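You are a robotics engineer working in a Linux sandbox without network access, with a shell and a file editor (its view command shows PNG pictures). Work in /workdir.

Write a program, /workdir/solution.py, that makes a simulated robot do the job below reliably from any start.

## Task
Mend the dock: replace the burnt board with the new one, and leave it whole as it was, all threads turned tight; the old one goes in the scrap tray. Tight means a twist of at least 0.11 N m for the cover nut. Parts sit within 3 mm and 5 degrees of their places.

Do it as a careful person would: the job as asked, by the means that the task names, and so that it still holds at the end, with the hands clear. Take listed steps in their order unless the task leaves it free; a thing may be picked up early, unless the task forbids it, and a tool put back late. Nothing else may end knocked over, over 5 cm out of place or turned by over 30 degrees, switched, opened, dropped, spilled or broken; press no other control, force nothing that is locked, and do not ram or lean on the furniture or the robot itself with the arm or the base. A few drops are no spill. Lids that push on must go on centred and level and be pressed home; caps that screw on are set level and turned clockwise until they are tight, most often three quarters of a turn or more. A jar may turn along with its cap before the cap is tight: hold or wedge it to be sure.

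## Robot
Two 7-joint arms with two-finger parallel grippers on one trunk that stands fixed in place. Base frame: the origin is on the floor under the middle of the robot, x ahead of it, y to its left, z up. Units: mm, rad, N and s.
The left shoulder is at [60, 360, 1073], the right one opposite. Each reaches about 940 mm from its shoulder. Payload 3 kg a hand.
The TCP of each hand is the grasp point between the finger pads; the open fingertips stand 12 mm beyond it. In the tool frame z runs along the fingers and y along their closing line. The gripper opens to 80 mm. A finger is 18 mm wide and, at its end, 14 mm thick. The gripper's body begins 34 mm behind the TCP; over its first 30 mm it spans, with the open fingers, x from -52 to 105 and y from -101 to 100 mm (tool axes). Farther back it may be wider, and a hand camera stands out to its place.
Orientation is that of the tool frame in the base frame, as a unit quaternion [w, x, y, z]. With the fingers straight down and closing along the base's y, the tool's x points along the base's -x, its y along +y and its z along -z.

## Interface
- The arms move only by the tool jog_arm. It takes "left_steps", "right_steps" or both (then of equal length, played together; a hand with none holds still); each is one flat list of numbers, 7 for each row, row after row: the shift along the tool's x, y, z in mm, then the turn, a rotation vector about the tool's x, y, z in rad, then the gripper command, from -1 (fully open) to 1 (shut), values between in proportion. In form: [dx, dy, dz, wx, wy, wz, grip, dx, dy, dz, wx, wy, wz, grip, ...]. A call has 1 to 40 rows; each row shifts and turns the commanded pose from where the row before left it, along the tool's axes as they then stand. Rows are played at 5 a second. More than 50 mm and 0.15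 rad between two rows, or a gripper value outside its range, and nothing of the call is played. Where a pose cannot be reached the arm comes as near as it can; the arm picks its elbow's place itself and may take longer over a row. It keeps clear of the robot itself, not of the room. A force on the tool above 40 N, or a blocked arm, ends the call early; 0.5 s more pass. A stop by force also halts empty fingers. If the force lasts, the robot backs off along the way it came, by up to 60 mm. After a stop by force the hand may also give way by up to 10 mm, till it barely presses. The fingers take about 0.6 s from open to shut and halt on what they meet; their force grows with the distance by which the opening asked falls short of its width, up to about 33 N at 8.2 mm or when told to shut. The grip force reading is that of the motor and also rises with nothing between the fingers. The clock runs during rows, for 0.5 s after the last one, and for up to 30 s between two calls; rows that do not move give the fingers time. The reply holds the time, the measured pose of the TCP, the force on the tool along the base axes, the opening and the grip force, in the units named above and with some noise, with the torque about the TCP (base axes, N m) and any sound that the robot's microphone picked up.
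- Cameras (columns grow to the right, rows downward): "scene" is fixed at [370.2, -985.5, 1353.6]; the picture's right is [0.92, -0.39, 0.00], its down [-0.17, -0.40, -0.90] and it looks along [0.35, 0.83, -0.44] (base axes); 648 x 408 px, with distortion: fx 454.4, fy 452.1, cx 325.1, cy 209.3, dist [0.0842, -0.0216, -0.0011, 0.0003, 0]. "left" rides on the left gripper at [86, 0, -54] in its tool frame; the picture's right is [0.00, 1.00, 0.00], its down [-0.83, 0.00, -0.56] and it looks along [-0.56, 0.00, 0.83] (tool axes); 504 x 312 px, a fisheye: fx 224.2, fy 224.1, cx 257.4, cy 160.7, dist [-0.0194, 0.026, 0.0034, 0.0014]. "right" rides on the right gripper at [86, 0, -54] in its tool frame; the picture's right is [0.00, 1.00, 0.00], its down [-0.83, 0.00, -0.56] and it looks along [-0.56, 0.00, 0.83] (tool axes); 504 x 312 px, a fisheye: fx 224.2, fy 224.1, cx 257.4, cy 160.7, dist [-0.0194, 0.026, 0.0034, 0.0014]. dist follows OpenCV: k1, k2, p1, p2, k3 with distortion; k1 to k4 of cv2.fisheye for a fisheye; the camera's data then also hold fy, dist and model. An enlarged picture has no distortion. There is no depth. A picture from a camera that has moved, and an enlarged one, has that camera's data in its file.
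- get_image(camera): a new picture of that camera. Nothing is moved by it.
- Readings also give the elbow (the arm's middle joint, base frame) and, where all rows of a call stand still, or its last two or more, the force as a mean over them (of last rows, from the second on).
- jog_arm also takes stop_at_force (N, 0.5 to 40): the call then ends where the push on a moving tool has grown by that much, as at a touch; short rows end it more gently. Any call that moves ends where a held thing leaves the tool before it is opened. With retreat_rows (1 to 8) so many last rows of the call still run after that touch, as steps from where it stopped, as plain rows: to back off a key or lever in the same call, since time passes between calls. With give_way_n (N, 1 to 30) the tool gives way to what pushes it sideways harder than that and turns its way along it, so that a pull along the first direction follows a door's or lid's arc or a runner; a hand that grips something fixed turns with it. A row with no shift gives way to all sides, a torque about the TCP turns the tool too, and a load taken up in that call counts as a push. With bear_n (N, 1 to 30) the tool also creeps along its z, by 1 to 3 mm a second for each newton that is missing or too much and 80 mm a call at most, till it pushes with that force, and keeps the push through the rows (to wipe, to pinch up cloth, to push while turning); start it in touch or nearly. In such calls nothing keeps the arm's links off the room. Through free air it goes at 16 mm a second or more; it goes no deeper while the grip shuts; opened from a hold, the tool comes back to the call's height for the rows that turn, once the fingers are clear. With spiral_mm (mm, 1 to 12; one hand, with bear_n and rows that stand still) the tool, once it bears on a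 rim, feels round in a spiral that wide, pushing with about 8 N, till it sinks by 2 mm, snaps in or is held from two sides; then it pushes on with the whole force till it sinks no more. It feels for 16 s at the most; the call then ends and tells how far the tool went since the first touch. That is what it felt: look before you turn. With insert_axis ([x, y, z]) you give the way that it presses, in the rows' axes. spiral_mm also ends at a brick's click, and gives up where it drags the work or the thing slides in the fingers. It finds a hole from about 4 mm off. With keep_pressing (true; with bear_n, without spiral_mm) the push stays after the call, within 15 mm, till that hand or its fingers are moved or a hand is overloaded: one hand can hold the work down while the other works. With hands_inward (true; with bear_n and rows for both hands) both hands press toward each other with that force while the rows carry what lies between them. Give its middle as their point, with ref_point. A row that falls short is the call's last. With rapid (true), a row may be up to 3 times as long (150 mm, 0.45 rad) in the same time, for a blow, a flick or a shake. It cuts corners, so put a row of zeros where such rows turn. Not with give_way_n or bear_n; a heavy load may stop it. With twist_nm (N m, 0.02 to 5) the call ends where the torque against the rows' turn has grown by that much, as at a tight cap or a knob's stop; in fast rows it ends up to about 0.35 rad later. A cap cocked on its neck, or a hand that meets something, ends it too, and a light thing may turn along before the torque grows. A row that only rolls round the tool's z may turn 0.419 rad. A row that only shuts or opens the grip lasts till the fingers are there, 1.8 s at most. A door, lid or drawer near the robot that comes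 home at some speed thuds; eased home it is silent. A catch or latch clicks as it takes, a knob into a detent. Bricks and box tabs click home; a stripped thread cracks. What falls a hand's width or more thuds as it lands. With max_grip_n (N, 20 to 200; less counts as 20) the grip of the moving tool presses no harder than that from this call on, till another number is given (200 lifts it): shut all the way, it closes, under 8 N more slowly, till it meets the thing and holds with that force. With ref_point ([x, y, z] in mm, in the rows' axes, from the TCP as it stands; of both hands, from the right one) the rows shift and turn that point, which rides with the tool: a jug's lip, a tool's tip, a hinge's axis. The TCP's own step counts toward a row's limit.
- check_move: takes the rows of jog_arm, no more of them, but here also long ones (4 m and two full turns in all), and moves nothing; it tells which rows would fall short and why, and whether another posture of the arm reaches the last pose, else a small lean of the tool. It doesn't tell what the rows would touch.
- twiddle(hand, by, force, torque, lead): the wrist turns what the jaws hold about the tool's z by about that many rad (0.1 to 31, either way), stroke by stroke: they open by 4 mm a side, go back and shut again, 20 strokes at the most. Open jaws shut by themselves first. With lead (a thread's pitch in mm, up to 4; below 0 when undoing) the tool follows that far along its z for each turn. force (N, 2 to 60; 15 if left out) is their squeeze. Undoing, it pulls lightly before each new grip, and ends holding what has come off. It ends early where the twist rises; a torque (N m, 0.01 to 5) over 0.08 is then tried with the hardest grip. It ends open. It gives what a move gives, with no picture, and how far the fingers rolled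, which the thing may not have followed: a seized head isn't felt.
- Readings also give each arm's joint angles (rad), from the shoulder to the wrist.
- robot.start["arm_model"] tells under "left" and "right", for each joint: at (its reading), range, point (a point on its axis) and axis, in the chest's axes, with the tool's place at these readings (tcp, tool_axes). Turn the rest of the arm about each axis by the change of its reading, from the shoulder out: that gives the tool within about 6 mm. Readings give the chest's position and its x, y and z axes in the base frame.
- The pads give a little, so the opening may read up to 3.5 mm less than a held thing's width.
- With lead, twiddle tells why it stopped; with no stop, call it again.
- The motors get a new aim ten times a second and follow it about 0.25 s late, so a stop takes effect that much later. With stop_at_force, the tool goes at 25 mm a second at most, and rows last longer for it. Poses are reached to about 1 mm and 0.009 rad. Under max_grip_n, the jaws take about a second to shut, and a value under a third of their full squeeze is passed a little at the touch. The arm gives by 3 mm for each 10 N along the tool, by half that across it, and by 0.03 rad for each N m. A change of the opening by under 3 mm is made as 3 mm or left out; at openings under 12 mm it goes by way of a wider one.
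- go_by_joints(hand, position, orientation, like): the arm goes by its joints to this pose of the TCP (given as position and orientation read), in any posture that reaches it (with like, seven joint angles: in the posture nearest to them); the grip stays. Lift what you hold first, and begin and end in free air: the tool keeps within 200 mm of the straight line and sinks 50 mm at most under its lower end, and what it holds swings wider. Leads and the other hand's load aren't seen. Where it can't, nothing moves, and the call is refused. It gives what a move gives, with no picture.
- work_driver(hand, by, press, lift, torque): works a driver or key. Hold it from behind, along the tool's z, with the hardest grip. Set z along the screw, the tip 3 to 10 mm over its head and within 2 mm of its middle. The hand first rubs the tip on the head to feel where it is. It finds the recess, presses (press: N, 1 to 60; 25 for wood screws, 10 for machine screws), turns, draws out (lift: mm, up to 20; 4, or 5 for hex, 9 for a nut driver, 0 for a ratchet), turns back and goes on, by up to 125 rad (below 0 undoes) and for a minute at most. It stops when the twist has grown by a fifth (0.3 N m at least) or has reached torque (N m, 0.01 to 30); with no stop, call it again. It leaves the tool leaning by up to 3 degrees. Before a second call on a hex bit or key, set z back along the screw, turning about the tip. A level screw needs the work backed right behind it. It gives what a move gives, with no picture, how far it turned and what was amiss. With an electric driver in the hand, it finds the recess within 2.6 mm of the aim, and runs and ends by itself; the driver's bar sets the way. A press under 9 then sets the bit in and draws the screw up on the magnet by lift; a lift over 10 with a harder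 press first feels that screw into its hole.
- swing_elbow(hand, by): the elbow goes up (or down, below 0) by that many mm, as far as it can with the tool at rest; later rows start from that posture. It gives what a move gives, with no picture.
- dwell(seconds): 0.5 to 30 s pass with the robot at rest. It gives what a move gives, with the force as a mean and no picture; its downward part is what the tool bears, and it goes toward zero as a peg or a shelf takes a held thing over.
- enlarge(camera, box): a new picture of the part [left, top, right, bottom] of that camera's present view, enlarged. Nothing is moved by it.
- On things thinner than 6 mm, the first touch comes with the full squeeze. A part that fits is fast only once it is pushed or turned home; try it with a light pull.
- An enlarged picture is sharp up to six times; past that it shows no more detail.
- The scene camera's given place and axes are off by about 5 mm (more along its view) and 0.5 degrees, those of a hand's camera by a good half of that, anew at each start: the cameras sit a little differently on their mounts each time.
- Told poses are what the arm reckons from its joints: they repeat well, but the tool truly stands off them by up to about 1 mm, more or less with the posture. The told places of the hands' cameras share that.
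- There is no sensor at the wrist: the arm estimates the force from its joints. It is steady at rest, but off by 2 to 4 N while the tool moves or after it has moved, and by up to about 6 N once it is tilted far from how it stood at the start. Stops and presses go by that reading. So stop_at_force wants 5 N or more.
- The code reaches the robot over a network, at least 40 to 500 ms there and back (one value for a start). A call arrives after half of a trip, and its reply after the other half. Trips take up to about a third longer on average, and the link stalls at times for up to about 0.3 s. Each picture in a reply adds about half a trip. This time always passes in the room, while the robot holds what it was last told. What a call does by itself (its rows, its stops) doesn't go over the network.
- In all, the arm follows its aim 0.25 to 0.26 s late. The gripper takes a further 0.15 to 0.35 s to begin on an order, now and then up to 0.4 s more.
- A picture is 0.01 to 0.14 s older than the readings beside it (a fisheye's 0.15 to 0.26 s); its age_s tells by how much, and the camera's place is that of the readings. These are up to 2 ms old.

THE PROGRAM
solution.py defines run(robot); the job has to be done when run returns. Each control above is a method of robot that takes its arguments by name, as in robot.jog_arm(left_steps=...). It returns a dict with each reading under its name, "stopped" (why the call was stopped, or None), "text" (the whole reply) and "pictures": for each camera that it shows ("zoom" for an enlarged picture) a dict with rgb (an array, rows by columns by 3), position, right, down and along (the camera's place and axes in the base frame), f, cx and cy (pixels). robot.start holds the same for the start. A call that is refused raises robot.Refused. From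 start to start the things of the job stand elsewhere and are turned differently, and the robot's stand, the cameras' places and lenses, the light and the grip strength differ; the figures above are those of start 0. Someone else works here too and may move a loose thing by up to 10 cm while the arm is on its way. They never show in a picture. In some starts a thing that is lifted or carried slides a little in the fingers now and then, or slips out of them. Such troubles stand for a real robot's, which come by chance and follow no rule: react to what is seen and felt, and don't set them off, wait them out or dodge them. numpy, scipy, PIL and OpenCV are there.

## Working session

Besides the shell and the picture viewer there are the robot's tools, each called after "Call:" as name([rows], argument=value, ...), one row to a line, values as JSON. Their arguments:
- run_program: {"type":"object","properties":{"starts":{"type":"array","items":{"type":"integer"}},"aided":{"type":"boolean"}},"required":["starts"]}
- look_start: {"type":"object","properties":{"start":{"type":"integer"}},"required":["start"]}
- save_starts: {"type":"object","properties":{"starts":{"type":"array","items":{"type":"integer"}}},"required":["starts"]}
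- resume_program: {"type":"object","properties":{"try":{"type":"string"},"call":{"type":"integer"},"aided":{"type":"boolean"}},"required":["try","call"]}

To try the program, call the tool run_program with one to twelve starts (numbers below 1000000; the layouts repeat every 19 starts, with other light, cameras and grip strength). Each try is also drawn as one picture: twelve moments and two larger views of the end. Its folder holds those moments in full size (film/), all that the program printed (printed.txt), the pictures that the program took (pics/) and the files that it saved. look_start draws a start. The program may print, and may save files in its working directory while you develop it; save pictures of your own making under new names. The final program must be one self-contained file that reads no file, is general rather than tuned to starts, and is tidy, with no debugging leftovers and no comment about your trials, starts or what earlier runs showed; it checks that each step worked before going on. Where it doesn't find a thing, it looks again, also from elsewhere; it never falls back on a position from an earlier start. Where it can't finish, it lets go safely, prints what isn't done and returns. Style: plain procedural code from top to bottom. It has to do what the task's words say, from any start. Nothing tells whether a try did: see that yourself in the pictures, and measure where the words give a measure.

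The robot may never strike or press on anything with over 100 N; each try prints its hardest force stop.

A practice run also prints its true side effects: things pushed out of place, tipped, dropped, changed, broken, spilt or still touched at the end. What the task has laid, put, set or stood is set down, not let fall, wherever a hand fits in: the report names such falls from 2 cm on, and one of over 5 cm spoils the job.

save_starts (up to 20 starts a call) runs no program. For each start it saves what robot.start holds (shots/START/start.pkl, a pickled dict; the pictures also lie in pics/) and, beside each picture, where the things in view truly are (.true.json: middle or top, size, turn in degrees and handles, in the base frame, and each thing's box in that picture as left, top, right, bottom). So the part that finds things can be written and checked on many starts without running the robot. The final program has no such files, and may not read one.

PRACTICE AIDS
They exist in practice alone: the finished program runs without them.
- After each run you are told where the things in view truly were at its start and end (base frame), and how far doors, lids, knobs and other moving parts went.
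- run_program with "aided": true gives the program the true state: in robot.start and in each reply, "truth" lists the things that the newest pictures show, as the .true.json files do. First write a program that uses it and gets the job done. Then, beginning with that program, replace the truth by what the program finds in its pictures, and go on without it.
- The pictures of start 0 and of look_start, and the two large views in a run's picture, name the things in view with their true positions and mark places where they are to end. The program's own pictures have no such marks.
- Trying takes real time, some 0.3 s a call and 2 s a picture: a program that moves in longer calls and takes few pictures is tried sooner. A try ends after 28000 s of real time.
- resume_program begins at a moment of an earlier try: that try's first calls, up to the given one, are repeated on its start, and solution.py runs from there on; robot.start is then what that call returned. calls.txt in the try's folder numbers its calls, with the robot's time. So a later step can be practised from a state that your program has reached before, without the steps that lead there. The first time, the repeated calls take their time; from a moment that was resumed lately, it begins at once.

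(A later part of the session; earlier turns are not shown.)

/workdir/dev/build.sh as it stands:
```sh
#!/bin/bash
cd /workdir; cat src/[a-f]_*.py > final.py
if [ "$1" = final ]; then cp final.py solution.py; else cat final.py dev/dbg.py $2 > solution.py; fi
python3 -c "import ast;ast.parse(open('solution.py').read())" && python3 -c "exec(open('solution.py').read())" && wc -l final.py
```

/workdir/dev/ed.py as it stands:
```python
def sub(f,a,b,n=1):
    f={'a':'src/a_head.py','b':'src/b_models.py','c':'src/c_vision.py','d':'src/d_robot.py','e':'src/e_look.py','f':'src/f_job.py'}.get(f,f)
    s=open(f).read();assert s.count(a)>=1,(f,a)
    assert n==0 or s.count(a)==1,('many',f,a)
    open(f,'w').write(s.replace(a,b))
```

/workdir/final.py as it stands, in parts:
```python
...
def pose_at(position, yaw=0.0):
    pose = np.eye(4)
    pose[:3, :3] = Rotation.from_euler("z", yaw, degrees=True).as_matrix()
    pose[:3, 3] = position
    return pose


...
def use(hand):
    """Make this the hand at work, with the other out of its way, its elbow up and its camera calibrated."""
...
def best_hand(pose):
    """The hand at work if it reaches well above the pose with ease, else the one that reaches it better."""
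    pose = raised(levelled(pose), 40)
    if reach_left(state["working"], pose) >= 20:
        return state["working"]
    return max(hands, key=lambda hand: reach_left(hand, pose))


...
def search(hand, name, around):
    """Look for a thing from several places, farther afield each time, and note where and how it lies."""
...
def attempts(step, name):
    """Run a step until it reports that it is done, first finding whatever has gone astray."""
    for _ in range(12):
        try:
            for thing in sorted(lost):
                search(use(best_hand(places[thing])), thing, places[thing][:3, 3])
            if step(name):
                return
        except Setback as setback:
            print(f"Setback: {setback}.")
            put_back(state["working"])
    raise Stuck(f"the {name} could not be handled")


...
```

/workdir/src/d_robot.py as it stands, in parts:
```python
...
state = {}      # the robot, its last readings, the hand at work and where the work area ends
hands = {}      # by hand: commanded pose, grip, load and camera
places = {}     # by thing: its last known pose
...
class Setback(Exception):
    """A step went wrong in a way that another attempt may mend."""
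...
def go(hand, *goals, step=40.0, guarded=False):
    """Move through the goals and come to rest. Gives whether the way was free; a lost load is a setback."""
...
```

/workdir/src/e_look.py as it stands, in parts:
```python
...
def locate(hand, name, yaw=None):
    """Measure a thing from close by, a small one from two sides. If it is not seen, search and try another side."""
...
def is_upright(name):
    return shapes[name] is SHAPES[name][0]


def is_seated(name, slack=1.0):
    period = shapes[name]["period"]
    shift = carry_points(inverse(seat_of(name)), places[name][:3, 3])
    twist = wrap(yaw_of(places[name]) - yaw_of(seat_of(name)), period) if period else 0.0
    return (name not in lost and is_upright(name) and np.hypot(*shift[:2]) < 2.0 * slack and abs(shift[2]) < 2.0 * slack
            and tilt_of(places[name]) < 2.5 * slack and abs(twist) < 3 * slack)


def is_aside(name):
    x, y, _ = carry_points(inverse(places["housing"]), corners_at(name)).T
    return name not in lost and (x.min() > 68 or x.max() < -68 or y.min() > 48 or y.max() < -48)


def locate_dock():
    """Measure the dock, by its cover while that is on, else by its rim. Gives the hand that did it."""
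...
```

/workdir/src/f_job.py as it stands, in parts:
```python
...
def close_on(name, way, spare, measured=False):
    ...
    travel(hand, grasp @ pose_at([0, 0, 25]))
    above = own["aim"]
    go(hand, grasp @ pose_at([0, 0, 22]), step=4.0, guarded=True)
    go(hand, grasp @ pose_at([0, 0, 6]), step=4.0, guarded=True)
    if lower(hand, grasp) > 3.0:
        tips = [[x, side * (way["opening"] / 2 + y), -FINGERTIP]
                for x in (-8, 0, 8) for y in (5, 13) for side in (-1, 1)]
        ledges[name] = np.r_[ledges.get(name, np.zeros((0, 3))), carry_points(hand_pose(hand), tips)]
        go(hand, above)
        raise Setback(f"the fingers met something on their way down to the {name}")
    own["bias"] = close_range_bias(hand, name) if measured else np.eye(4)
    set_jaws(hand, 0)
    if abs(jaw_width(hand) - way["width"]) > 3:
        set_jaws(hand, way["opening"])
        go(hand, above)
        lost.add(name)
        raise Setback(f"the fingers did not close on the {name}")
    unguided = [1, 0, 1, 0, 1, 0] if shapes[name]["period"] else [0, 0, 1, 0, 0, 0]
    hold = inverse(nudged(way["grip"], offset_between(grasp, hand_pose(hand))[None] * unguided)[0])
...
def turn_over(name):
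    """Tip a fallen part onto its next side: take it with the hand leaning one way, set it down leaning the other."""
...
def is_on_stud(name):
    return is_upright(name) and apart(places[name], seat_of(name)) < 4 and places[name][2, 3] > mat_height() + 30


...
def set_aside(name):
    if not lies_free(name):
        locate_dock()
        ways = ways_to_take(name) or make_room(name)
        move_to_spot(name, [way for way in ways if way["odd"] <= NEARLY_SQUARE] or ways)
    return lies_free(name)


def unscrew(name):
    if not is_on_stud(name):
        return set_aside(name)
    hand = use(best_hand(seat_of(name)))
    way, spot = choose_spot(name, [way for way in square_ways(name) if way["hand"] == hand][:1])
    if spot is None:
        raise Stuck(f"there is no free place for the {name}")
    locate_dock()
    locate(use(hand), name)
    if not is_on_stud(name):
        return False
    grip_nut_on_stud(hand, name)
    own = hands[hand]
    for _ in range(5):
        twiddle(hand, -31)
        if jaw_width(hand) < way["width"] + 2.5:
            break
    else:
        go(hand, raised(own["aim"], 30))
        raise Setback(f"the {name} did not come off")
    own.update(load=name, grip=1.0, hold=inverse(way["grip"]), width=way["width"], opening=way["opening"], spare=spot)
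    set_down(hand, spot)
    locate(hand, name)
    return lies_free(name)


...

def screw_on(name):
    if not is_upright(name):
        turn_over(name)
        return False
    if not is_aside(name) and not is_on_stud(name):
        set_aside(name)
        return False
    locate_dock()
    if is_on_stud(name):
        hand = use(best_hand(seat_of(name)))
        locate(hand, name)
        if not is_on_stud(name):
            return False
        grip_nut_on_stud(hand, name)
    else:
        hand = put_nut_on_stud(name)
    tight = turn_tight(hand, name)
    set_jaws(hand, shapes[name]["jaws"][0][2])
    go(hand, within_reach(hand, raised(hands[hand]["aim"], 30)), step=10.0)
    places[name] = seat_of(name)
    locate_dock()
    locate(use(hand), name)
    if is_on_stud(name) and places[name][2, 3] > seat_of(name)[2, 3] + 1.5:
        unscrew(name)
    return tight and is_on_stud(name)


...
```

View /workdir/dev/h62.png

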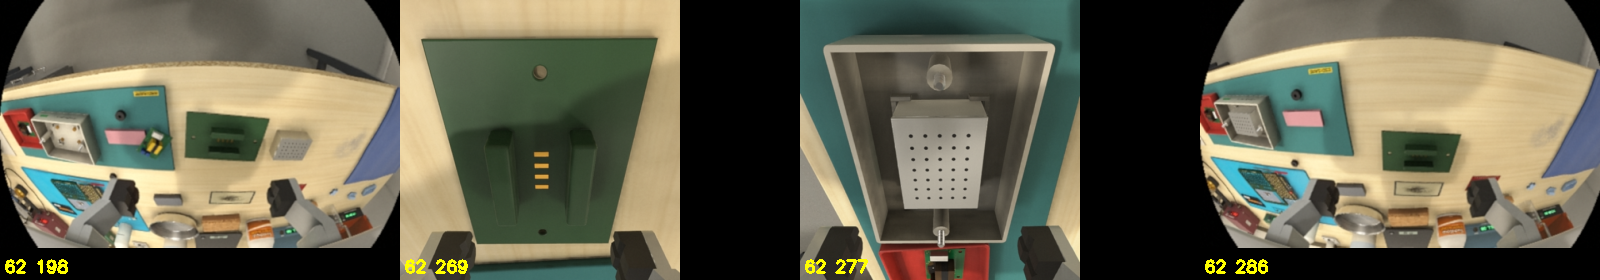

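```bash
cd /workdir && cp solution.py dev/final_run034.py && python3 - <<'EOF'
import glob
L=[l.split() for l in open('runs/034_start62/calls.txt')]
P=sorted(f.split('/')[-1] for f in glob.glob('runs/034_start62/pics/*.png'))[3:]
k=0
for l in L:
    if l[3] in('get_image','enlarge'):
        l.append(P[k]);k+=1
i=[n for n,l in enumerate(L) if l[-1].startswith('269')][0]
for l in L[i-2:i+18]: print(*l)
EOF
```

```text
237 858.3 s enlarge 267_zoom.png
238 863.4 s jog_arm
239 863.5 s enlarge 269_zoom.png
240 865.0 s jog_arm
241 866.9 s jog_arm
242 869.0 s jog_arm
243 870.4 s jog_arm
244 871.6 s jog_arm
245 873.1 s jog_arm
246 878.4 s jog_arm
247 878.5 s enlarge 277_zoom.png
248 881.6 s jog_arm
249 886.7 s jog_arm
250 889.2 s jog_arm
251 891.2 s jog_arm
252 893.8 s jog_arm
253 895.8 s jog_arm
254 897.3 s jog_arm
255 901.0 s jog_arm
256 901.1 s get_image 286_left.png
```

```bash
cd /workdir && cat > solution.py <<'EOF'
import numpy as np
def run(robot):
    s = robot.start
    print({k: s[k] for k in ("left_position", "left_force", "left_width", "stopped")})
    r = robot.get_image(camera="left")
    print([(t.get("name"), t.get("middle"), t.get("turn")) if isinstance(t, dict) else t for t in r["truth"] if "cover" in str(t)])
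EOF
```

```text
(no output)
```

Call:
resume_program(try="034_start62", call=244, aided=true)

```text
start 62: the program ran to its end; ended at 872 s after 1 calls; force stops 0; side effects: dock lid is still touched; picture: runs/035_start62/film.png
truly, at the start (base frame, mm): dock housing middle [612.0, 59.0, 881.0], turned -96.0 degrees; new board middle [630.0, 251.0, 872.0], turned -40.0 degrees; dock cover middle [612.0, 59.0, 904.0], turned -96.0 degrees; cover nut middle [618.0, 115.0, 902.0], turned -96.0 degrees; cover nut middle [607.0, 4.0, 902.0], turned -96.0 degrees; scrap tray top [594.0, -91.0, 862.0], turned 90.0 degrees; foam pad middle [616.0, 201.0, 862.0], turned -91.0 degrees; repair mat middle [614.0, 41.0, 854.0], turned -91.0 degrees; dock leaflet middle [616.0, -490.0, 983.0], turned -91.0 degrees; printed spacer block middle [820.0, 250.0, 857.0], turned -85.0 degrees; scrap tray middle [594.0, -91.0, 870.0], turned 90.0 degrees; cover glass middle [820.0, 410.0, 851.0], turned -94.0 degrees; needle file middle [781.0, 9.0, 855.0], turned -90.0 degrees; keyboard circuit board middle [846.0, 23.0, 857.0], turned -88.0 degrees; front panel middle [880.0, -83.0, 856.0], turned -86.0 degrees; steel parts dish middle [950.0, 250.0, 871.0], turned -90.0 degrees
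truly, at the end (base frame, mm): dock housing middle [611.0, 59.0, 881.0], turned -96.0 degrees; shield can middle [611.0, 59.0, 876.0], turned -95.0 degrees; dock cover middle [704.0, 406.0, 861.0], turned -93.0 degrees; cover nut middle [571.0, 203.0, 863.0], turned -113.0 degrees; cover nut middle [740.0, 125.0, 855.0], turned -114.0 degrees; burnt board middle [599.0, -94.0, 870.0], turned -96.0 degrees; scrap tray top [594.0, -90.0, 862.0], turned 90.0 degrees; foam pad middle [617.0, 200.0, 862.0], turned -91.0 degrees; cover glass middle [820.0, 410.0, 851.0], turned -94.0 degrees; printed spacer block middle [820.0, 250.0, 857.0], turned -85.0 degrees; audio board middle [810.0, 570.0, 853.0], turned -96.0 degrees; sanding block middle [940.0, 390.0, 865.0], turned -86.0 degrees; dock leaflet middle [616.0, -490.0, 983.0], turned -91.0 degrees; repair mat middle [615.0, 41.0, 854.0], turned -91.0 degrees; steel parts dish middle [950.0, 250.0, 871.0], turned -90.0 degrees; alcohol spray middle [970.0, 520.0, 962.0], turned -90.0 degrees
truly, parts that move: alcohol spray trigger turns from 0 (shut) to 20 (open) degrees: -0 at the start, -0 to -0 on the way, -0 at the end
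{'left_position': [629.7, 376.1, 883.9], 'left_force': [-0.2, -0.6, -0.2], 'left_width': 70.3, 'stopped': "stopped in row 3 (left hand): the force on the tool changed by as much as was asked; the commanded pose now lies on the row's line, as far along as the tool got"}
[('dock cover', None, None), ('cover nut', None, None), ('cover nut', None, None), ('cover glass', None, None)]
```

```bash
cd /workdir && cp dev/final_run034.py solution.py && cmp solution.py final.py && echo restored
```

```text
restored
```

```bash
cd /workdir && cp -r src dev/src_v6_run034 && cat > /tmp/e11.py <<'EOF'
exec(open('dev/ed.py').read())
sub('f', '''        go(hand, above)
        raise Setback(f"the fingers met something on their way down to the {name}")''', '''        go(hand, above)
        locate(hand, name)
        raise Setback(f"the fingers met something on their way down to the {name}")''')
sub('f', '''    if not is_on_stud(name):
        return set_aside(name)
    hand = use''', '''    if not is_on_stud(name):
        locate_dock()
        return not is_on_stud(name) and set_aside(name)
    hand = use''')
sub('f', '''def screw_on(name):
    if not is_upright(name):
        turn_over(name)
        return False
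    if not is_aside(name) and not is_on_stud(name):
        set_aside(name)
        return False
    locate_dock()
''', '''def screw_on(name):
    locate_dock()
    if not is_upright(name):
        turn_over(name)
        return False
    if not is_aside(name) and not is_on_stud(name):
        set_aside(name)
        return False
''')
EOF
python3 /tmp/e11.py && cat dev/dbg.py | head -70 && cat dev/drop.py | head -50 && cat dev/lg.sh
```

```text
# ---- development logging
import time as _t, sys as _sys, traceback as _tb
np.set_printoptions(precision=2,suppress=True,linewidth=200)
def _show(p): return 'None' if p is None else '%.1f %.1f %.1f y%.1f t%.1f'%(*p[:3,3],yaw_of(p),tilt_of(p))
def _mname(model):
    if model is STUD: return 'stud'
    for k,t in SHAPES.items():
        for i,sh in enumerate(t):
            if sh['model'] is model: return k+('#%d'%i if i else '')
    return '..'
def _fmt(a):
    if isinstance(a,np.ndarray): return '['+_show(a)+']' if a.shape==(4,4) else str(a) if a.size<7 else '..'
    if isinstance(a,dict):
        if 'hand' in a: return '{%s turn%s op%s odd%s tilt%.0f}'%(a['hand'],a.get('turn'),a['opening'],a.get('odd'),tilt_of(a['pose']) if 'pose' in a else 0)
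        if 'model' in a: return _mname(a['model'])
        return 'v%s'%a.get('n','')
    if isinstance(a,list) and a and isinstance(a[0],dict) and 'hand' in a[0]: return '%d ways'%len(a)
    if isinstance(a,list): return _mname(a) if not(a and isinstance(a[0],dict) and 'told' in a[0]) else 'v'+'+'.join(str(v['n']) for v in a)
    if isinstance(a,tuple): return '('+', '.join(_fmt(x) for x in a)+')'
    if isinstance(a,float): return '%.2f'%a
    if callable(a): return ''
    return str(a)
_depth=[0];_n=[0];_quiet=[0]
def _log(*a): print('%6.1f'%state['readings']['clock'],' '*_depth[0]+' '.join(str(x) for x in a))
def _wrap(name,enter=False):
    f=globals()[name]
    def g(*a,**k):
        if enter: _log('>',name,*[_fmt(x) for x in a],'c%d'%_n[0],'q3=%.2f'%state['readings'][state['working']+'_joint angles'][2])
        _depth[0]+=1;_quiet[0]+=name=='identify'
        try: r=f(*a,**k)
        finally: _depth[0]-=1;_quiet[0]-=name=='identify'
        if not enter or r is not None: _log(name,*([] if enter else [_fmt(x) for x in a]),'->',_fmt(r))
        return r
    g.__name__=name;globals()[name]=g
_call=call
def call(control,**k):
    r=_call(control,**k);_n[0]+=1
    for x in r:
        if 'sound' in x or 'heard' in x: _log('SOUND',x,r[x])
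    if control=='twiddle': _log('twiddle',k['by'],r['stopped'],r.get('fingers rolled'),_show(hand_pose(k['hand'])),jaw_width(k['hand']))
    elif r.get('stopped') or any('reach' in x for x in r):
        h=state['working'];s=r['stopped'] or ''
        _log('  stop:','touch' if 'as much as was asked' in s else s.split('): ')[-1][:60],[x for x in r if 'reach' in x] or '',_show(hand_pose(h)),jaw_width(h),'F',r.get(h+'_force'))
    return r
_look=look;_meta=[]
def look(hand,corners=None):
    v=_look(hand,corners);v['n']=len(_meta);o=hands[hand]
    _meta.append(dict(n=v['n'],hand=hand,pose=hand_pose(hand),width=jaw_width(hand),mount=o['mount'],cast=o['cast'],told=v['told'],load=o['load'],hold=o.get('hold'),clock=state['readings']['clock'],fits=[],
        lshape=[s is shapes[o['load']] for s in SHAPES[o['load']]].index(True) if o['load'] else 0,places=dict(places),shapes={k:[s is x for s in SHAPES[k]].index(True) for k,x in shapes.items()}))
    return v
_ff=fit_from
def fit_from(views,model,guess,spread,prior=None,prior_spread=None):
    r=_ff(views,model,guess,spread,prior,prior_spread);nm=_mname(model)
    for v in views: _meta[v['n']]['fits'].append(dict(name=nm,guess=guess,pose=r[0],score=r[1],spread=spread,prior=prior,prior_spread=prior_spread,views=[w['n'] for w in views]))
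    if not _quiet[0]: _log('  fit',_fmt(views),nm,_show(r[0]),'s%.2f'%r[1])
    return r
_mh=measure_hold
def measure_hold(hand):
    b=hands[hand]['hold']
    try: _mh(hand)
    finally: _log('hold',_show(inverse(hands[hand]['hold'])),'change',offset_between(b,hands[hand]['hold']))
_al=align
def align(hand,goal,tolerance=0.4):
    n=_n[0];_al(hand,goal,tolerance);_log('align',_n[0]-n,offset_between(goal,hand_pose(hand))[:3])
_is=is_seated
def is_seated(name,slack=1.0):
    r=_is(name,slack)
    if slack<2: _log('SEATED',name,r,offset_between(seat_of(name),places[name]))


# ---- development: injected drops
_rng=[None];_dropped={};_P=0.45
_call2=call
def call(control,**k):
    h=state['working'];own=hands.get(h,{})
    if _rng[0] is None: _rng[0]=np.random.default_rng(int(abs(state['readings']['left_position'][0]*1000+state['readings']['right_position'][1]*37)))
    if control=='jog_arm' and own.get('load') and 'stop_at_force' not in k and len(k[h+'_steps'])>=7*8:
        key=own['load'],_step[0]
        if key not in _dropped:
            _dropped[key]=_rng[0].random()<_P
            if _dropped[key]:
                rows=np.reshape(k[h+'_steps'],(-1,7)).copy();n=_rng[0].integers(1,len(rows)-3)
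                rows[n:,6]=1-min(80,own['width']+10)/40
                rows=rows[:n+3]
                r=_call2(control,**{h+'_steps':[float(x) for x in rows.ravel()]})
                print('DROP',key,'row',n,'at',_show(hand_pose(h)),'c%d'%_n[0]);_watch[0]=own['load']
                r=dict(r,stopped='the held thing left the tool');return r
    r=_call2(control,**k)
    if _watch[0] and r.get('truth'):
        w={'left nut':'cover nut','right nut':'cover nut','shield':'shield can','cover':'dock cover'}.get(_watch[0],_watch[0])
        T=r['truth'];T=T.get('things',[]) if isinstance(T,dict) else T
        t=[x for x in T if isinstance(x,dict) and x.get('name')==w]
        if t: _log('TRUTH',[{a:b for a,b in x.items() if a in('centre','yaw','tilt')} for x in t]);_watch[0]=None
    return r
_step=[None];_watch=[None]
_att=attempts
def attempts(step,name):
    _step[0]=step.__name__,name
    return _att(step,name)
#!/bin/bash
# lg.sh RUN [from_time] [to_time]
awk -v a=${2:-0} -v b=${3:-99999} '{t=$1+0; if (t>0) last=t; if (last>=a && last<=b) print}' runs/$1/log.txt | sed -e 's/stopped in row [0-9]* ([a-z]* hand): the force on the tool changed by as much as was asked; the commanded pose now lies on the row.s line, as far along as the tool got \[\]/touch/' -e 's/stopped in row [0-9]* ([a-z]* hand): //' -e 's/; the commanded pose is now the measured one \[\]//' | cut -c1-170
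```

```bash
cd /workdir && cat > dev/shift.py <<'EOF'


# ---- development: stale beliefs
_rng=[None];_done=set()
def _stale(name):
    if _rng[0] is None: _rng[0]=np.random.default_rng(int(abs(state['readings']['left_position'][0]*1000)))
    key=name,bool(is_aside(name))
    if key in _done or name in('left nut','right nut') and key[1] and name=='right nut': return np.eye(4)
    _done.add(key)
    if _rng[0].random()<0.4: return np.eye(4)
    a,d=_rng[0].uniform(0,2*np.pi),_rng[0].uniform(25,70);T=pose_at([-abs(np.cos(a))*d,np.sin(a)*d,0])
    for k in [name] if key[1] else ['housing']+[p for p in seats if is_seated(p,3.0)]: places[k]=T@places[k]
    print('STALE',key,np.round(T[:2,3]),'t%d'%state['readings']['clock']);return T
_gn=grip_nut_on_stud
def grip_nut_on_stud(hand,name):
    if 'new board' not in seats:
        T=_stale(name)
        if T[0,3] or T[1,3]: go(hand,T@hands[hand]['aim'])
    _gn(hand,name)
_co=close_on
def close_on(name,way,spare,measured=False):
    return _co(name,dict(way,pose=_stale(name)@way['pose']),spare,measured)
EOF
dev/build.sh dbg dev/shift.py
```

```text
1897 final.py
```

Call:
run_program(starts=[67,68,70,73], aided=true)

```text
start 67: the program ran to its end; ended at 889 s after 253 calls; force stops 1, the hardest at 40 N; side effects: none; picture: runs/036_start67/film.png
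truly, at the start (base frame, mm): dock housing middle [628.0, 68.0, 881.0], turned -89.0 degrees; new board middle [665.0, 186.0, 870.0], turned 14.0 degrees; dock cover middle [628.0, 68.0, 904.0], turned -89.0 degrees; cover nut middle [627.0, 124.0, 902.0], turned -89.0 degrees; cover nut middle [629.0, 12.0, 902.0], turned -89.0 degrees; scrap tray top [605.0, -102.0, 862.0], turned -154.0 degrees; foam pad middle [622.0, 198.0, 862.0], turned -86.0 degrees; scrap tray middle [605.0, -102.0, 870.0], turned -154.0 degrees; dock leaflet middle [637.0, -497.0, 983.0], turned -94.0 degrees; printed spacer block middle [820.0, 250.0, 857.0], turned -85.0 degrees; cover glass middle [820.0, 410.0, 851.0], turned -94.0 degrees; repair mat middle [635.0, 39.0, 854.0], turned -86.0 degrees; audio board middle [810.0, 570.0, 853.0], turned -96.0 degrees; sanding block middle [940.0, 390.0, 865.0], turned -86.0 degrees; needle file middle [781.0, 9.0, 855.0], turned -90.0 degrees
truly, at the end (base frame, mm): dock housing middle [627.0, 68.0, 881.0], turned -89.0 degrees; new board middle [665.0, 186.0, 870.0], turned 12.0 degrees; shield can middle [717.0, 332.0, 863.0], turned -89.0 degrees; dock cover middle [609.0, 362.0, 861.0], turned -90.0 degrees; cover nut middle [574.0, 212.0, 863.0], turned -98.0 degrees; cover nut middle [748.0, 176.0, 855.0], turned -94.0 degrees; burnt board middle [627.0, 68.0, 876.0], turned -89.0 degrees; scrap tray top [605.0, -102.0, 862.0], turned -154.0 degrees; dock leaflet middle [637.0, -497.0, 983.0], turned -94.0 degrees
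truly, parts that move: escape key switch slides from 0 (shut) to 0 (open) mm: -0 at the start, -0 to -0 on the way, -0 at the end; tilde key switch slides from 0 (shut) to 0 (open) mm: -0 at the start, -0 to -0 on the way, -0 at the end; rewind key switch slides from 0 (shut) to 0 (open) mm: -0 at the start, -0 to -0 on the way, -0 at the end; tab key switch slides from 0 (shut) to 0 (open) mm: -0 at the start, -0 to -0 on the way, -0 at the end; quote key switch slides from 0 (shut) to 0 (open) mm: -0 at the start, -0 to -0 on the way, -0 at the end; menu key switch slides from 0 (shut) to 0 (open) mm: -0 at the start, -0 to -0 on the way, -0 at the end; one key switch slides from 0 (shut) to 0 (open) mm: -0 at the start, -0 to -0 on the way, -0 at the end; shift key switch slides from 0 (shut) to 0 (open) mm: -0 at the start, -0 to -0 on the way, -0 at the end
STALE ('left nut', False) [-47.  36.] t77
Setback: the left nut slipped out of the fingers.
STALE ('shield', False) [-39.  12.] t683
Setback: the fingers met something on their way down to the shield.
Setback: the shield slipped out of the fingers.
STALE ('burnt board', False) [-23.  53.] t831
Setback: the left hand did not get through.
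Setback: the burnt board lies otherwise than planned for.
Stopped: no hand can take the burnt board where it lies. Not done: scrap the burnt board; fit the new board; put back the shield; put back the cover; tighten the left nut; tighten the right nut; check the scrap tray.
real 795

start 68: the program ran to its end; ended at 1802 s after 567 calls; force stops 1, the hardest at 40 N; side effects: none; picture: runs/036_start68/film.png
truly, at the start (base frame, mm): dock housing middle [691.0, -71.0, 881.0], turned -97.0 degrees; new board middle [724.0, 119.0, 872.0], turned -27.0 degrees; dock cover middle [691.0, -71.0, 904.0], turned -97.0 degrees; cover nut middle [698.0, -16.0, 902.0], turned -97.0 degrees; cover nut middle [685.0, -127.0, 902.0], turned -97.0 degrees; scrap tray top [666.0, -231.0, 862.0], turned -95.0 degrees; dock leaflet middle [697.0, -539.0, 983.0], turned -91.0 degrees; scrap tray middle [666.0, -231.0, 870.0], turned -95.0 degrees; foam pad middle [696.0, 96.0, 862.0], turned -95.0 degrees; printed spacer block middle [870.0, 200.0, 857.0], turned -85.0 degrees; repair mat middle [681.0, -63.0, 854.0], turned -95.0 degrees
truly, at the end (base frame, mm): dock housing middle [692.0, -72.0, 881.0], turned -95.0 degrees; dock cover middle [692.0, -72.0, 904.0], turned -95.0 degrees; cover nut middle [696.0, -16.0, 902.0], turned -154.0 degrees; cover nut middle [687.0, -128.0, 902.0], turned 36.0 degrees; burnt board middle [673.0, -235.0, 870.0], turned 80.0 degrees; scrap tray top [666.0, -231.0, 862.0], turned -95.0 degrees; dock leaflet middle [697.0, -539.0, 983.0], turned -91.0 degrees
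truly, parts that move: function key switch slides from 0 (shut) to 0 (open) mm: -0 at the start, -0 to -0 on the way, -0 at the end; quote key switch slides from 0 (shut) to 0 (open) mm: -0 at the start, -0 to -0 on the way, -0 at the end; shift key switch slides from 0 (shut) to 0 (open) mm: -0 at the start, -0 to -0 on the way, -0 at the end; tilde key switch slides from 0 (shut) to 0 (open) mm: -0 at the start, -0 to -0 on the way, -0 at the end; tab key switch slides from 0 (shut) to 0 (open) mm: -0 at the start, -0 to -0 on the way, -0 at the end; escape key switch slides from 0 (shut) to 0 (open) mm: -0 at the start, -0 to -0 on the way, -0 at the end; control key switch slides from 0 (shut) to 0 (open) mm: -0 at the start, -0 to -0 on the way, -0 at the end; rewind key switch slides from 0 (shut) to 0 (open) mm: -0 at the start, -0 to -0 on the way, -0 at the end
STALE ('left nut', False) [-22. -58.] t75
Setback: the fingers met something on their way down to the nut.
STALE ('right nut', False) [-51. -29.] t372
Setback: the right nut slipped out of the fingers.
STALE ('cover', False) [ -4. -61.] t677
Setback: the fingers did not close on the cover.
Setback: the new board lies otherwise than planned for.
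STALE ('new board', True) [-47.  42.] t985
Setback: the fingers did not close on the new board.
STALE ('shield', True) [-37. -30.] t1080
Setback: the fingers met something on their way down to the shield.
STALE ('cover', True) [-24.  25.] t1176
Setback: the fingers met something on their way down to the cover.
Setback: the cover slipped out of the fingers.
STALE ('left nut', True) [-41.  -4.] t1297
Setback: the fingers did not close on the left nut.
The dock is mended.
real 1623

start 70: the program ran to its end; ended at 1575 s after 467 calls; force stops 0; side effects: none; picture: runs/036_start70/film.png
truly, at the start (base frame, mm): dock housing middle [718.0, -1.0, 881.0], turned -101.0 degrees; new board middle [650.0, 177.0, 866.0], turned 79.0 degrees; dock cover middle [718.0, -1.0, 904.0], turned -101.0 degrees; cover nut middle [728.0, 55.0, 902.0], turned -101.0 degrees; cover nut middle [707.0, -56.0, 902.0], turned -101.0 degrees; scrap tray top [715.0, -185.0, 862.0], turned -91.0 degrees; foam pad middle [720.0, 143.0, 862.0], turned -91.0 degrees; scrap tray middle [715.0, -185.0, 870.0], turned -91.0 degrees; repair mat middle [718.0, -17.0, 854.0], turned -91.0 degrees; dock leaflet middle [749.0, -488.0, 983.0], turned -89.0 degrees
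truly, at the end (base frame, mm): dock housing middle [711.0, 0.0, 881.0], turned -103.0 degrees; shield can middle [711.0, -1.0, 876.0], turned -103.0 degrees; dock cover middle [711.0, 0.0, 904.0], turned -103.0 degrees; cover nut middle [723.0, 54.0, 902.0], turned -137.0 degrees; cover nut middle [698.0, -55.0, 902.0], turned 156.0 degrees; burnt board middle [724.0, -190.0, 870.0], turned 91.0 degrees; scrap tray top [716.0, -185.0, 862.0], turned -91.0 degrees; dock leaflet middle [749.0, -488.0, 983.0], turned -89.0 degrees
truly, parts that move: tilde key switch slides from 0 (shut) to 0 (open) mm: -0 at the start, -0 to -0 on the way, -0 at the end; quote key switch slides from 0 (shut) to 0 (open) mm: -0 at the start, -0 to -0 on the way, -0 at the end; escape key switch slides from 0 (shut) to 0 (open) mm: -0 at the start, -0 to -0 on the way, -0 at the end; tab key switch slides from 0 (shut) to 0 (open) mm: -0 at the start, -0 to -0 on the way, -0 at the end; function key switch slides from 0 (shut) to 0 (open) mm: -0 at the start, -0 to -0 on the way, -0 at the end; shift key switch slides from 0 (shut) to 0 (open) mm: -0 at the start, -0 to -0 on the way, -0 at the end; one key switch slides from 0 (shut) to 0 (open) mm: -0 at the start, -0 to -0 on the way, -0 at the end; control key switch slides from 0 (shut) to 0 (open) mm: -0 at the start, -0 to -0 on the way, -0 at the end
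STALE ('left nut', False) [ -6. -29.] t75
Setback: the fingers met something on their way down to the nut.
STALE ('cover', False) [-14. -32.] t571
STALE ('new board', True) [-26. -21.] t784
Setback: the fingers did not close on the new board.
STALE ('shield', True) [-63. -17.] t880
Setback: the fingers met something on their way down to the shield.
Setback: the shield did not go into its place.
STALE ('cover', True) [-13.  43.] t1049
Setback: the fingers did not close on the cover.
The dock is mended.
real 1484

start 73: the program ran to its end; ended at 1141 s after 310 calls; force stops 1, the hardest at 40 N; side effects: none; picture: runs/036_start73/film.png
truly, at the start (base frame, mm): dock housing middle [634.0, 76.0, 881.0], turned -96.0 degrees; new board middle [585.0, 273.0, 866.0], turned -117.0 degrees; dock cover middle [634.0, 76.0, 904.0], turned -96.0 degrees; cover nut middle [640.0, 132.0, 902.0], turned -96.0 degrees; cover nut middle [628.0, 20.0, 902.0], turned -96.0 degrees; scrap tray top [649.0, -98.0, 862.0], turned 107.0 degrees; scrap tray middle [649.0, -98.0, 870.0], turned 107.0 degrees; foam pad middle [619.0, 204.0, 862.0], turned -91.0 degrees; dock leaflet middle [637.0, -430.0, 983.0], turned -94.0 degrees; repair mat middle [618.0, 44.0, 854.0], turned -91.0 degrees; needle file middle [781.0, 9.0, 855.0], turned -90.0 degrees; front panel middle [880.0, -83.0, 856.0], turned -86.0 degrees; printed spacer block middle [820.0, 250.0, 857.0], turned -85.0 degrees; keyboard circuit board middle [846.0, 23.0, 857.0], turned -88.0 degrees; antistatic zip bag middle [919.0, -84.0, 857.0], turned -86.0 degrees; soldering mat middle [916.0, -83.0, 853.0], turned -90.0 degrees
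truly, at the end (base frame, mm): dock housing middle [634.0, 76.0, 881.0], turned -96.0 degrees; new board middle [585.0, 273.0, 866.0], turned -117.0 degrees; shield can middle [724.0, 328.0, 863.0], turned -96.0 degrees; dock cover middle [622.0, 395.0, 861.0], turned -96.0 degrees; cover nut middle [554.0, 183.0, 863.0], turned -102.0 degrees; cover nut middle [538.0, 76.0, 863.0], turned 68.0 degrees; burnt board middle [643.0, 69.0, 877.0], turned -101.0 degrees; scrap tray top [649.0, -98.0, 862.0], turned 107.0 degrees; dock leaflet middle [637.0, -430.0, 983.0], turned -94.0 degrees
truly, parts that move: escape key switch slides from 0 (shut) to 0 (open) mm: -0 at the start, -0 to -0 on the way, -0 at the end; tilde key switch slides from 0 (shut) to 0 (open) mm: -0 at the start, -0 to -0 on the way, -0 at the end; rewind key switch slides from 0 (shut) to 0 (open) mm: -0 at the start, -0 to -0 on the way, -0 at the end; tab key switch slides from 0 (shut) to 0 (open) mm: -0 at the start, -0 to -0 on the way, -0 at the end; quote key switch slides from 0 (shut) to 0 (open) mm: -0 at the start, -0 to -0 on the way, -0 at the end; menu key switch slides from 0 (shut) to 0 (open) mm: -0 at the start, -0 to -0 on the way, -0 at the end; one key switch slides from 0 (shut) to 0 (open) mm: -0 at the start, -0 to -0 on the way, -0 at the end; up key switch slides from 0 (shut) to 0 (open) mm: -0 at the start, -0 to -0 on the way, -0 at the end
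STALE ('left nut', False) [-38. -38.] t89
Setback: the fingers met something on their way down to the nut.
STALE ('cover', False) [-54.  14.] t629
Setback: the fingers met something on their way down to the cover.
STALE ('burnt board', False) [-27.  47.] t818
Setback: the left hand did not get through.
Setback: the burnt board lies otherwise than planned for.
Setback: the burnt board had to be nudged free.
Setback: the burnt board had to be nudged free.
Setback: the burnt board had to be nudged free.
Setback: the burnt board had to be nudged free.
Setback: the burnt board had to be nudged free.
Setback: the burnt board had to be nudged free.
Setback: the burnt board had to be nudged free.
Setback: the burnt board had to be nudged free.
Setback: the burnt board had to be nudged free.
Setback: the burnt board had to be nudged free.
Stopped: the burnt board could not be handled. Not done: scrap the burnt board; fit the new board; put back the shield; put back the cover; tighten the left nut; tighten the right nut; check the scrap tray.
real 979
```

```bash
cd /workdir && cp dev/src_v6_run034/*.py src/ && cat > /tmp/e12.py <<'EOF'
exec(open('dev/ed.py').read())
sub('f', '''        go(hand, above)
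        raise Setback(f"the fingers met something on their way down to the {name}")''', '''        go(hand, above)
        locate(hand, name)
        raise Setback(f"the fingers met something on their way down to the {name}")''')
sub('f', '''    """Run a step until it reports that it is done, first finding whatever has gone astray."""
    for _ in range(12):
        try:
            for thing in sorted(lost):
                search(use(best_hand(places[thing])), thing, places[thing][:3, 3])
''', '''    """Run a step until it reports that it is done. Before a repeat, find what has gone astray and measure the dock."""
    for repeat in range(12):
        try:
            for thing in sorted(lost):
                search(use(best_hand(places[thing])), thing, places[thing][:3, 3])
            if repeat:
                locate_dock()
''')
EOF
python3 /tmp/e12.py && dev/build.sh dbg dev/shift.py && diff dev/final_run034.py final.py
```

```text
1898 final.py
1421a1422
>         locate(hand, name)
1837,1838c1838,1839
<     """Run a step until it reports that it is done, first finding whatever has gone astray."""
<     for _ in range(12):
---
>     """Run a step until it reports that it is done. Before a repeat, find what has gone astray and measure the dock."""
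>     for repeat in range(12):
1841a1843,1844
>             if repeat:
>                 locate_dock()
```

Call:
run_program(starts=[67,73], aided=true)

```text
start 67: the program ran to its end; ended at 1736 s after 586 calls; force stops 0; side effects: none; picture: runs/037_start67/film.png
truly, at the start (base frame, mm): dock housing middle [628.0, 68.0, 881.0], turned -89.0 degrees; new board middle [665.0, 186.0, 870.0], turned 14.0 degrees; dock cover middle [628.0, 68.0, 904.0], turned -89.0 degrees; cover nut middle [627.0, 124.0, 902.0], turned -89.0 degrees; cover nut middle [629.0, 12.0, 902.0], turned -89.0 degrees; scrap tray top [605.0, -102.0, 862.0], turned -154.0 degrees; foam pad middle [622.0, 198.0, 862.0], turned -86.0 degrees; scrap tray middle [605.0, -102.0, 870.0], turned -154.0 degrees; dock leaflet middle [637.0, -497.0, 983.0], turned -94.0 degrees; printed spacer block middle [820.0, 250.0, 857.0], turned -85.0 degrees; cover glass middle [820.0, 410.0, 851.0], turned -94.0 degrees; repair mat middle [635.0, 39.0, 854.0], turned -86.0 degrees; audio board middle [810.0, 570.0, 853.0], turned -96.0 degrees; sanding block middle [940.0, 390.0, 865.0], turned -86.0 degrees; needle file middle [781.0, 9.0, 855.0], turned -90.0 degrees
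truly, at the end (base frame, mm): dock housing middle [625.0, 69.0, 881.0], turned -89.0 degrees; dock cover middle [625.0, 68.0, 904.0], turned -89.0 degrees; cover nut middle [624.0, 125.0, 902.0], turned -155.0 degrees; cover nut middle [626.0, 13.0, 902.0], turned -141.0 degrees; burnt board middle [601.0, -102.0, 870.0], turned -98.0 degrees; scrap tray top [605.0, -102.0, 862.0], turned -154.0 degrees; dock leaflet middle [637.0, -497.0, 983.0], turned -94.0 degrees
truly, parts that move: escape key switch slides from 0 (shut) to 0 (open) mm: -0 at the start, -0 to -0 on the way, -0 at the end; tilde key switch slides from 0 (shut) to 0 (open) mm: -0 at the start, -0 to -0 on the way, -0 at the end; rewind key switch slides from 0 (shut) to 0 (open) mm: -0 at the start, -0 to -0 on the way, -0 at the end; tab key switch slides from 0 (shut) to 0 (open) mm: -0 at the start, -0 to -0 on the way, -0 at the end; quote key switch slides from 0 (shut) to 0 (open) mm: -0 at the start, -0 to -0 on the way, -0 at the end; menu key switch slides from 0 (shut) to 0 (open) mm: -0 at the start, -0 to -0 on the way, -0 at the end; one key switch slides from 0 (shut) to 0 (open) mm: -0 at the start, -0 to -0 on the way, -0 at the end; shift key switch slides from 0 (shut) to 0 (open) mm: -0 at the start, -0 to -0 on the way, -0 at the end
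STALE ('left nut', False) [-40.   6.] t78
Setback: the left nut slipped out of the fingers.
STALE ('cover', False) [-14.  33.] t615
Setback: the fingers met something on their way down to the cover.
STALE ('shield', False) [-21. -38.] t699
Setback: the fingers met something on their way down to the shield.
STALE ('burnt board', False) [-68.  10.] t807
Setback: the fingers met something on their way down to the burnt board.
STALE ('new board', True) [-64.  -5.] t932
Setback: the fingers did not close on the new board.
STALE ('shield', True) [-7. 58.] t1032
Setback: the fingers did not close on the shield.
Setback: the cover lies otherwise than planned for.
STALE ('cover', True) [-45.  44.] t1151
Setback: the fingers did not close on the cover.
STALE ('left nut', True) [-22.  15.] t1248
Setback: the fingers did not close on the left nut.
The dock is mended.
real 2079

start 73: the program ran to its end; ended at 1570 s after 405 calls; force stops 0; side effects: none; picture: runs/037_start73/film.png
truly, at the start (base frame, mm): dock housing middle [634.0, 76.0, 881.0], turned -96.0 degrees; new board middle [585.0, 273.0, 866.0], turned -117.0 degrees; dock cover middle [634.0, 76.0, 904.0], turned -96.0 degrees; cover nut middle [640.0, 132.0, 902.0], turned -96.0 degrees; cover nut middle [628.0, 20.0, 902.0], turned -96.0 degrees; scrap tray top [649.0, -98.0, 862.0], turned 107.0 degrees; scrap tray middle [649.0, -98.0, 870.0], turned 107.0 degrees; foam pad middle [619.0, 204.0, 862.0], turned -91.0 degrees; dock leaflet middle [637.0, -430.0, 983.0], turned -94.0 degrees; repair mat middle [618.0, 44.0, 854.0], turned -91.0 degrees; needle file middle [781.0, 9.0, 855.0], turned -90.0 degrees; front panel middle [880.0, -83.0, 856.0], turned -86.0 degrees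; printed spacer block middle [820.0, 250.0, 857.0], turned -85.0 degrees; keyboard circuit board middle [846.0, 23.0, 857.0], turned -88.0 degrees; antistatic zip bag middle [919.0, -84.0, 857.0], turned -86.0 degrees; soldering mat middle [916.0, -83.0, 853.0], turned -90.0 degrees
truly, at the end (base frame, mm): dock housing middle [631.0, 76.0, 881.0], turned -95.0 degrees; dock cover middle [631.0, 76.0, 904.0], turned -95.0 degrees; cover nut middle [636.0, 132.0, 902.0], turned -143.0 degrees; cover nut middle [626.0, 21.0, 902.0], turned 28.0 degrees; burnt board middle [653.0, -102.0, 870.0], turned -86.0 degrees; scrap tray top [649.0, -98.0, 862.0], turned 107.0 degrees; dock leaflet middle [637.0, -430.0, 983.0], turned -94.0 degrees
truly, parts that move: escape key switch slides from 0 (shut) to 0 (open) mm: -0 at the start, -0 to -0 on the way, -0 at the end; tilde key switch slides from 0 (shut) to 0 (open) mm: -0 at the start, -0 to -0 on the way, -0 at the end; rewind key switch slides from 0 (shut) to 0 (open) mm: -0 at the start, -0 to -0 on the way, -0 at the end; tab key switch slides from 0 (shut) to 0 (open) mm: -0 at the start, -0 to -0 on the way, -0 at the end; quote key switch slides from 0 (shut) to 0 (open) mm: -0 at the start, -0 to -0 on the way, -0 at the end; menu key switch slides from 0 (shut) to 0 (open) mm: -0 at the start, -0 to -0 on the way, -0 at the end; one key switch slides from 0 (shut) to 0 (open) mm: -0 at the start, -0 to -0 on the way, -0 at the end; up key switch slides from 0 (shut) to 0 (open) mm: -0 at the start, -0 to -0 on the way, -0 at the end
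STALE ('shield', False) [-37. -11.] t653
Setback: the fingers met something on their way down to the shield.
STALE ('new board', True) [-3. 42.] t819
Setback: the fingers met something on their way down to the new board.
STALE ('left nut', True) [-32.  47.] t1055
Setback: the fingers did not close on the left nut.
The dock is mended.
real 1834
```

```bash
cd /workdir && dev/build.sh dbg dev/drop.py
```

```text
1898 final.py
```

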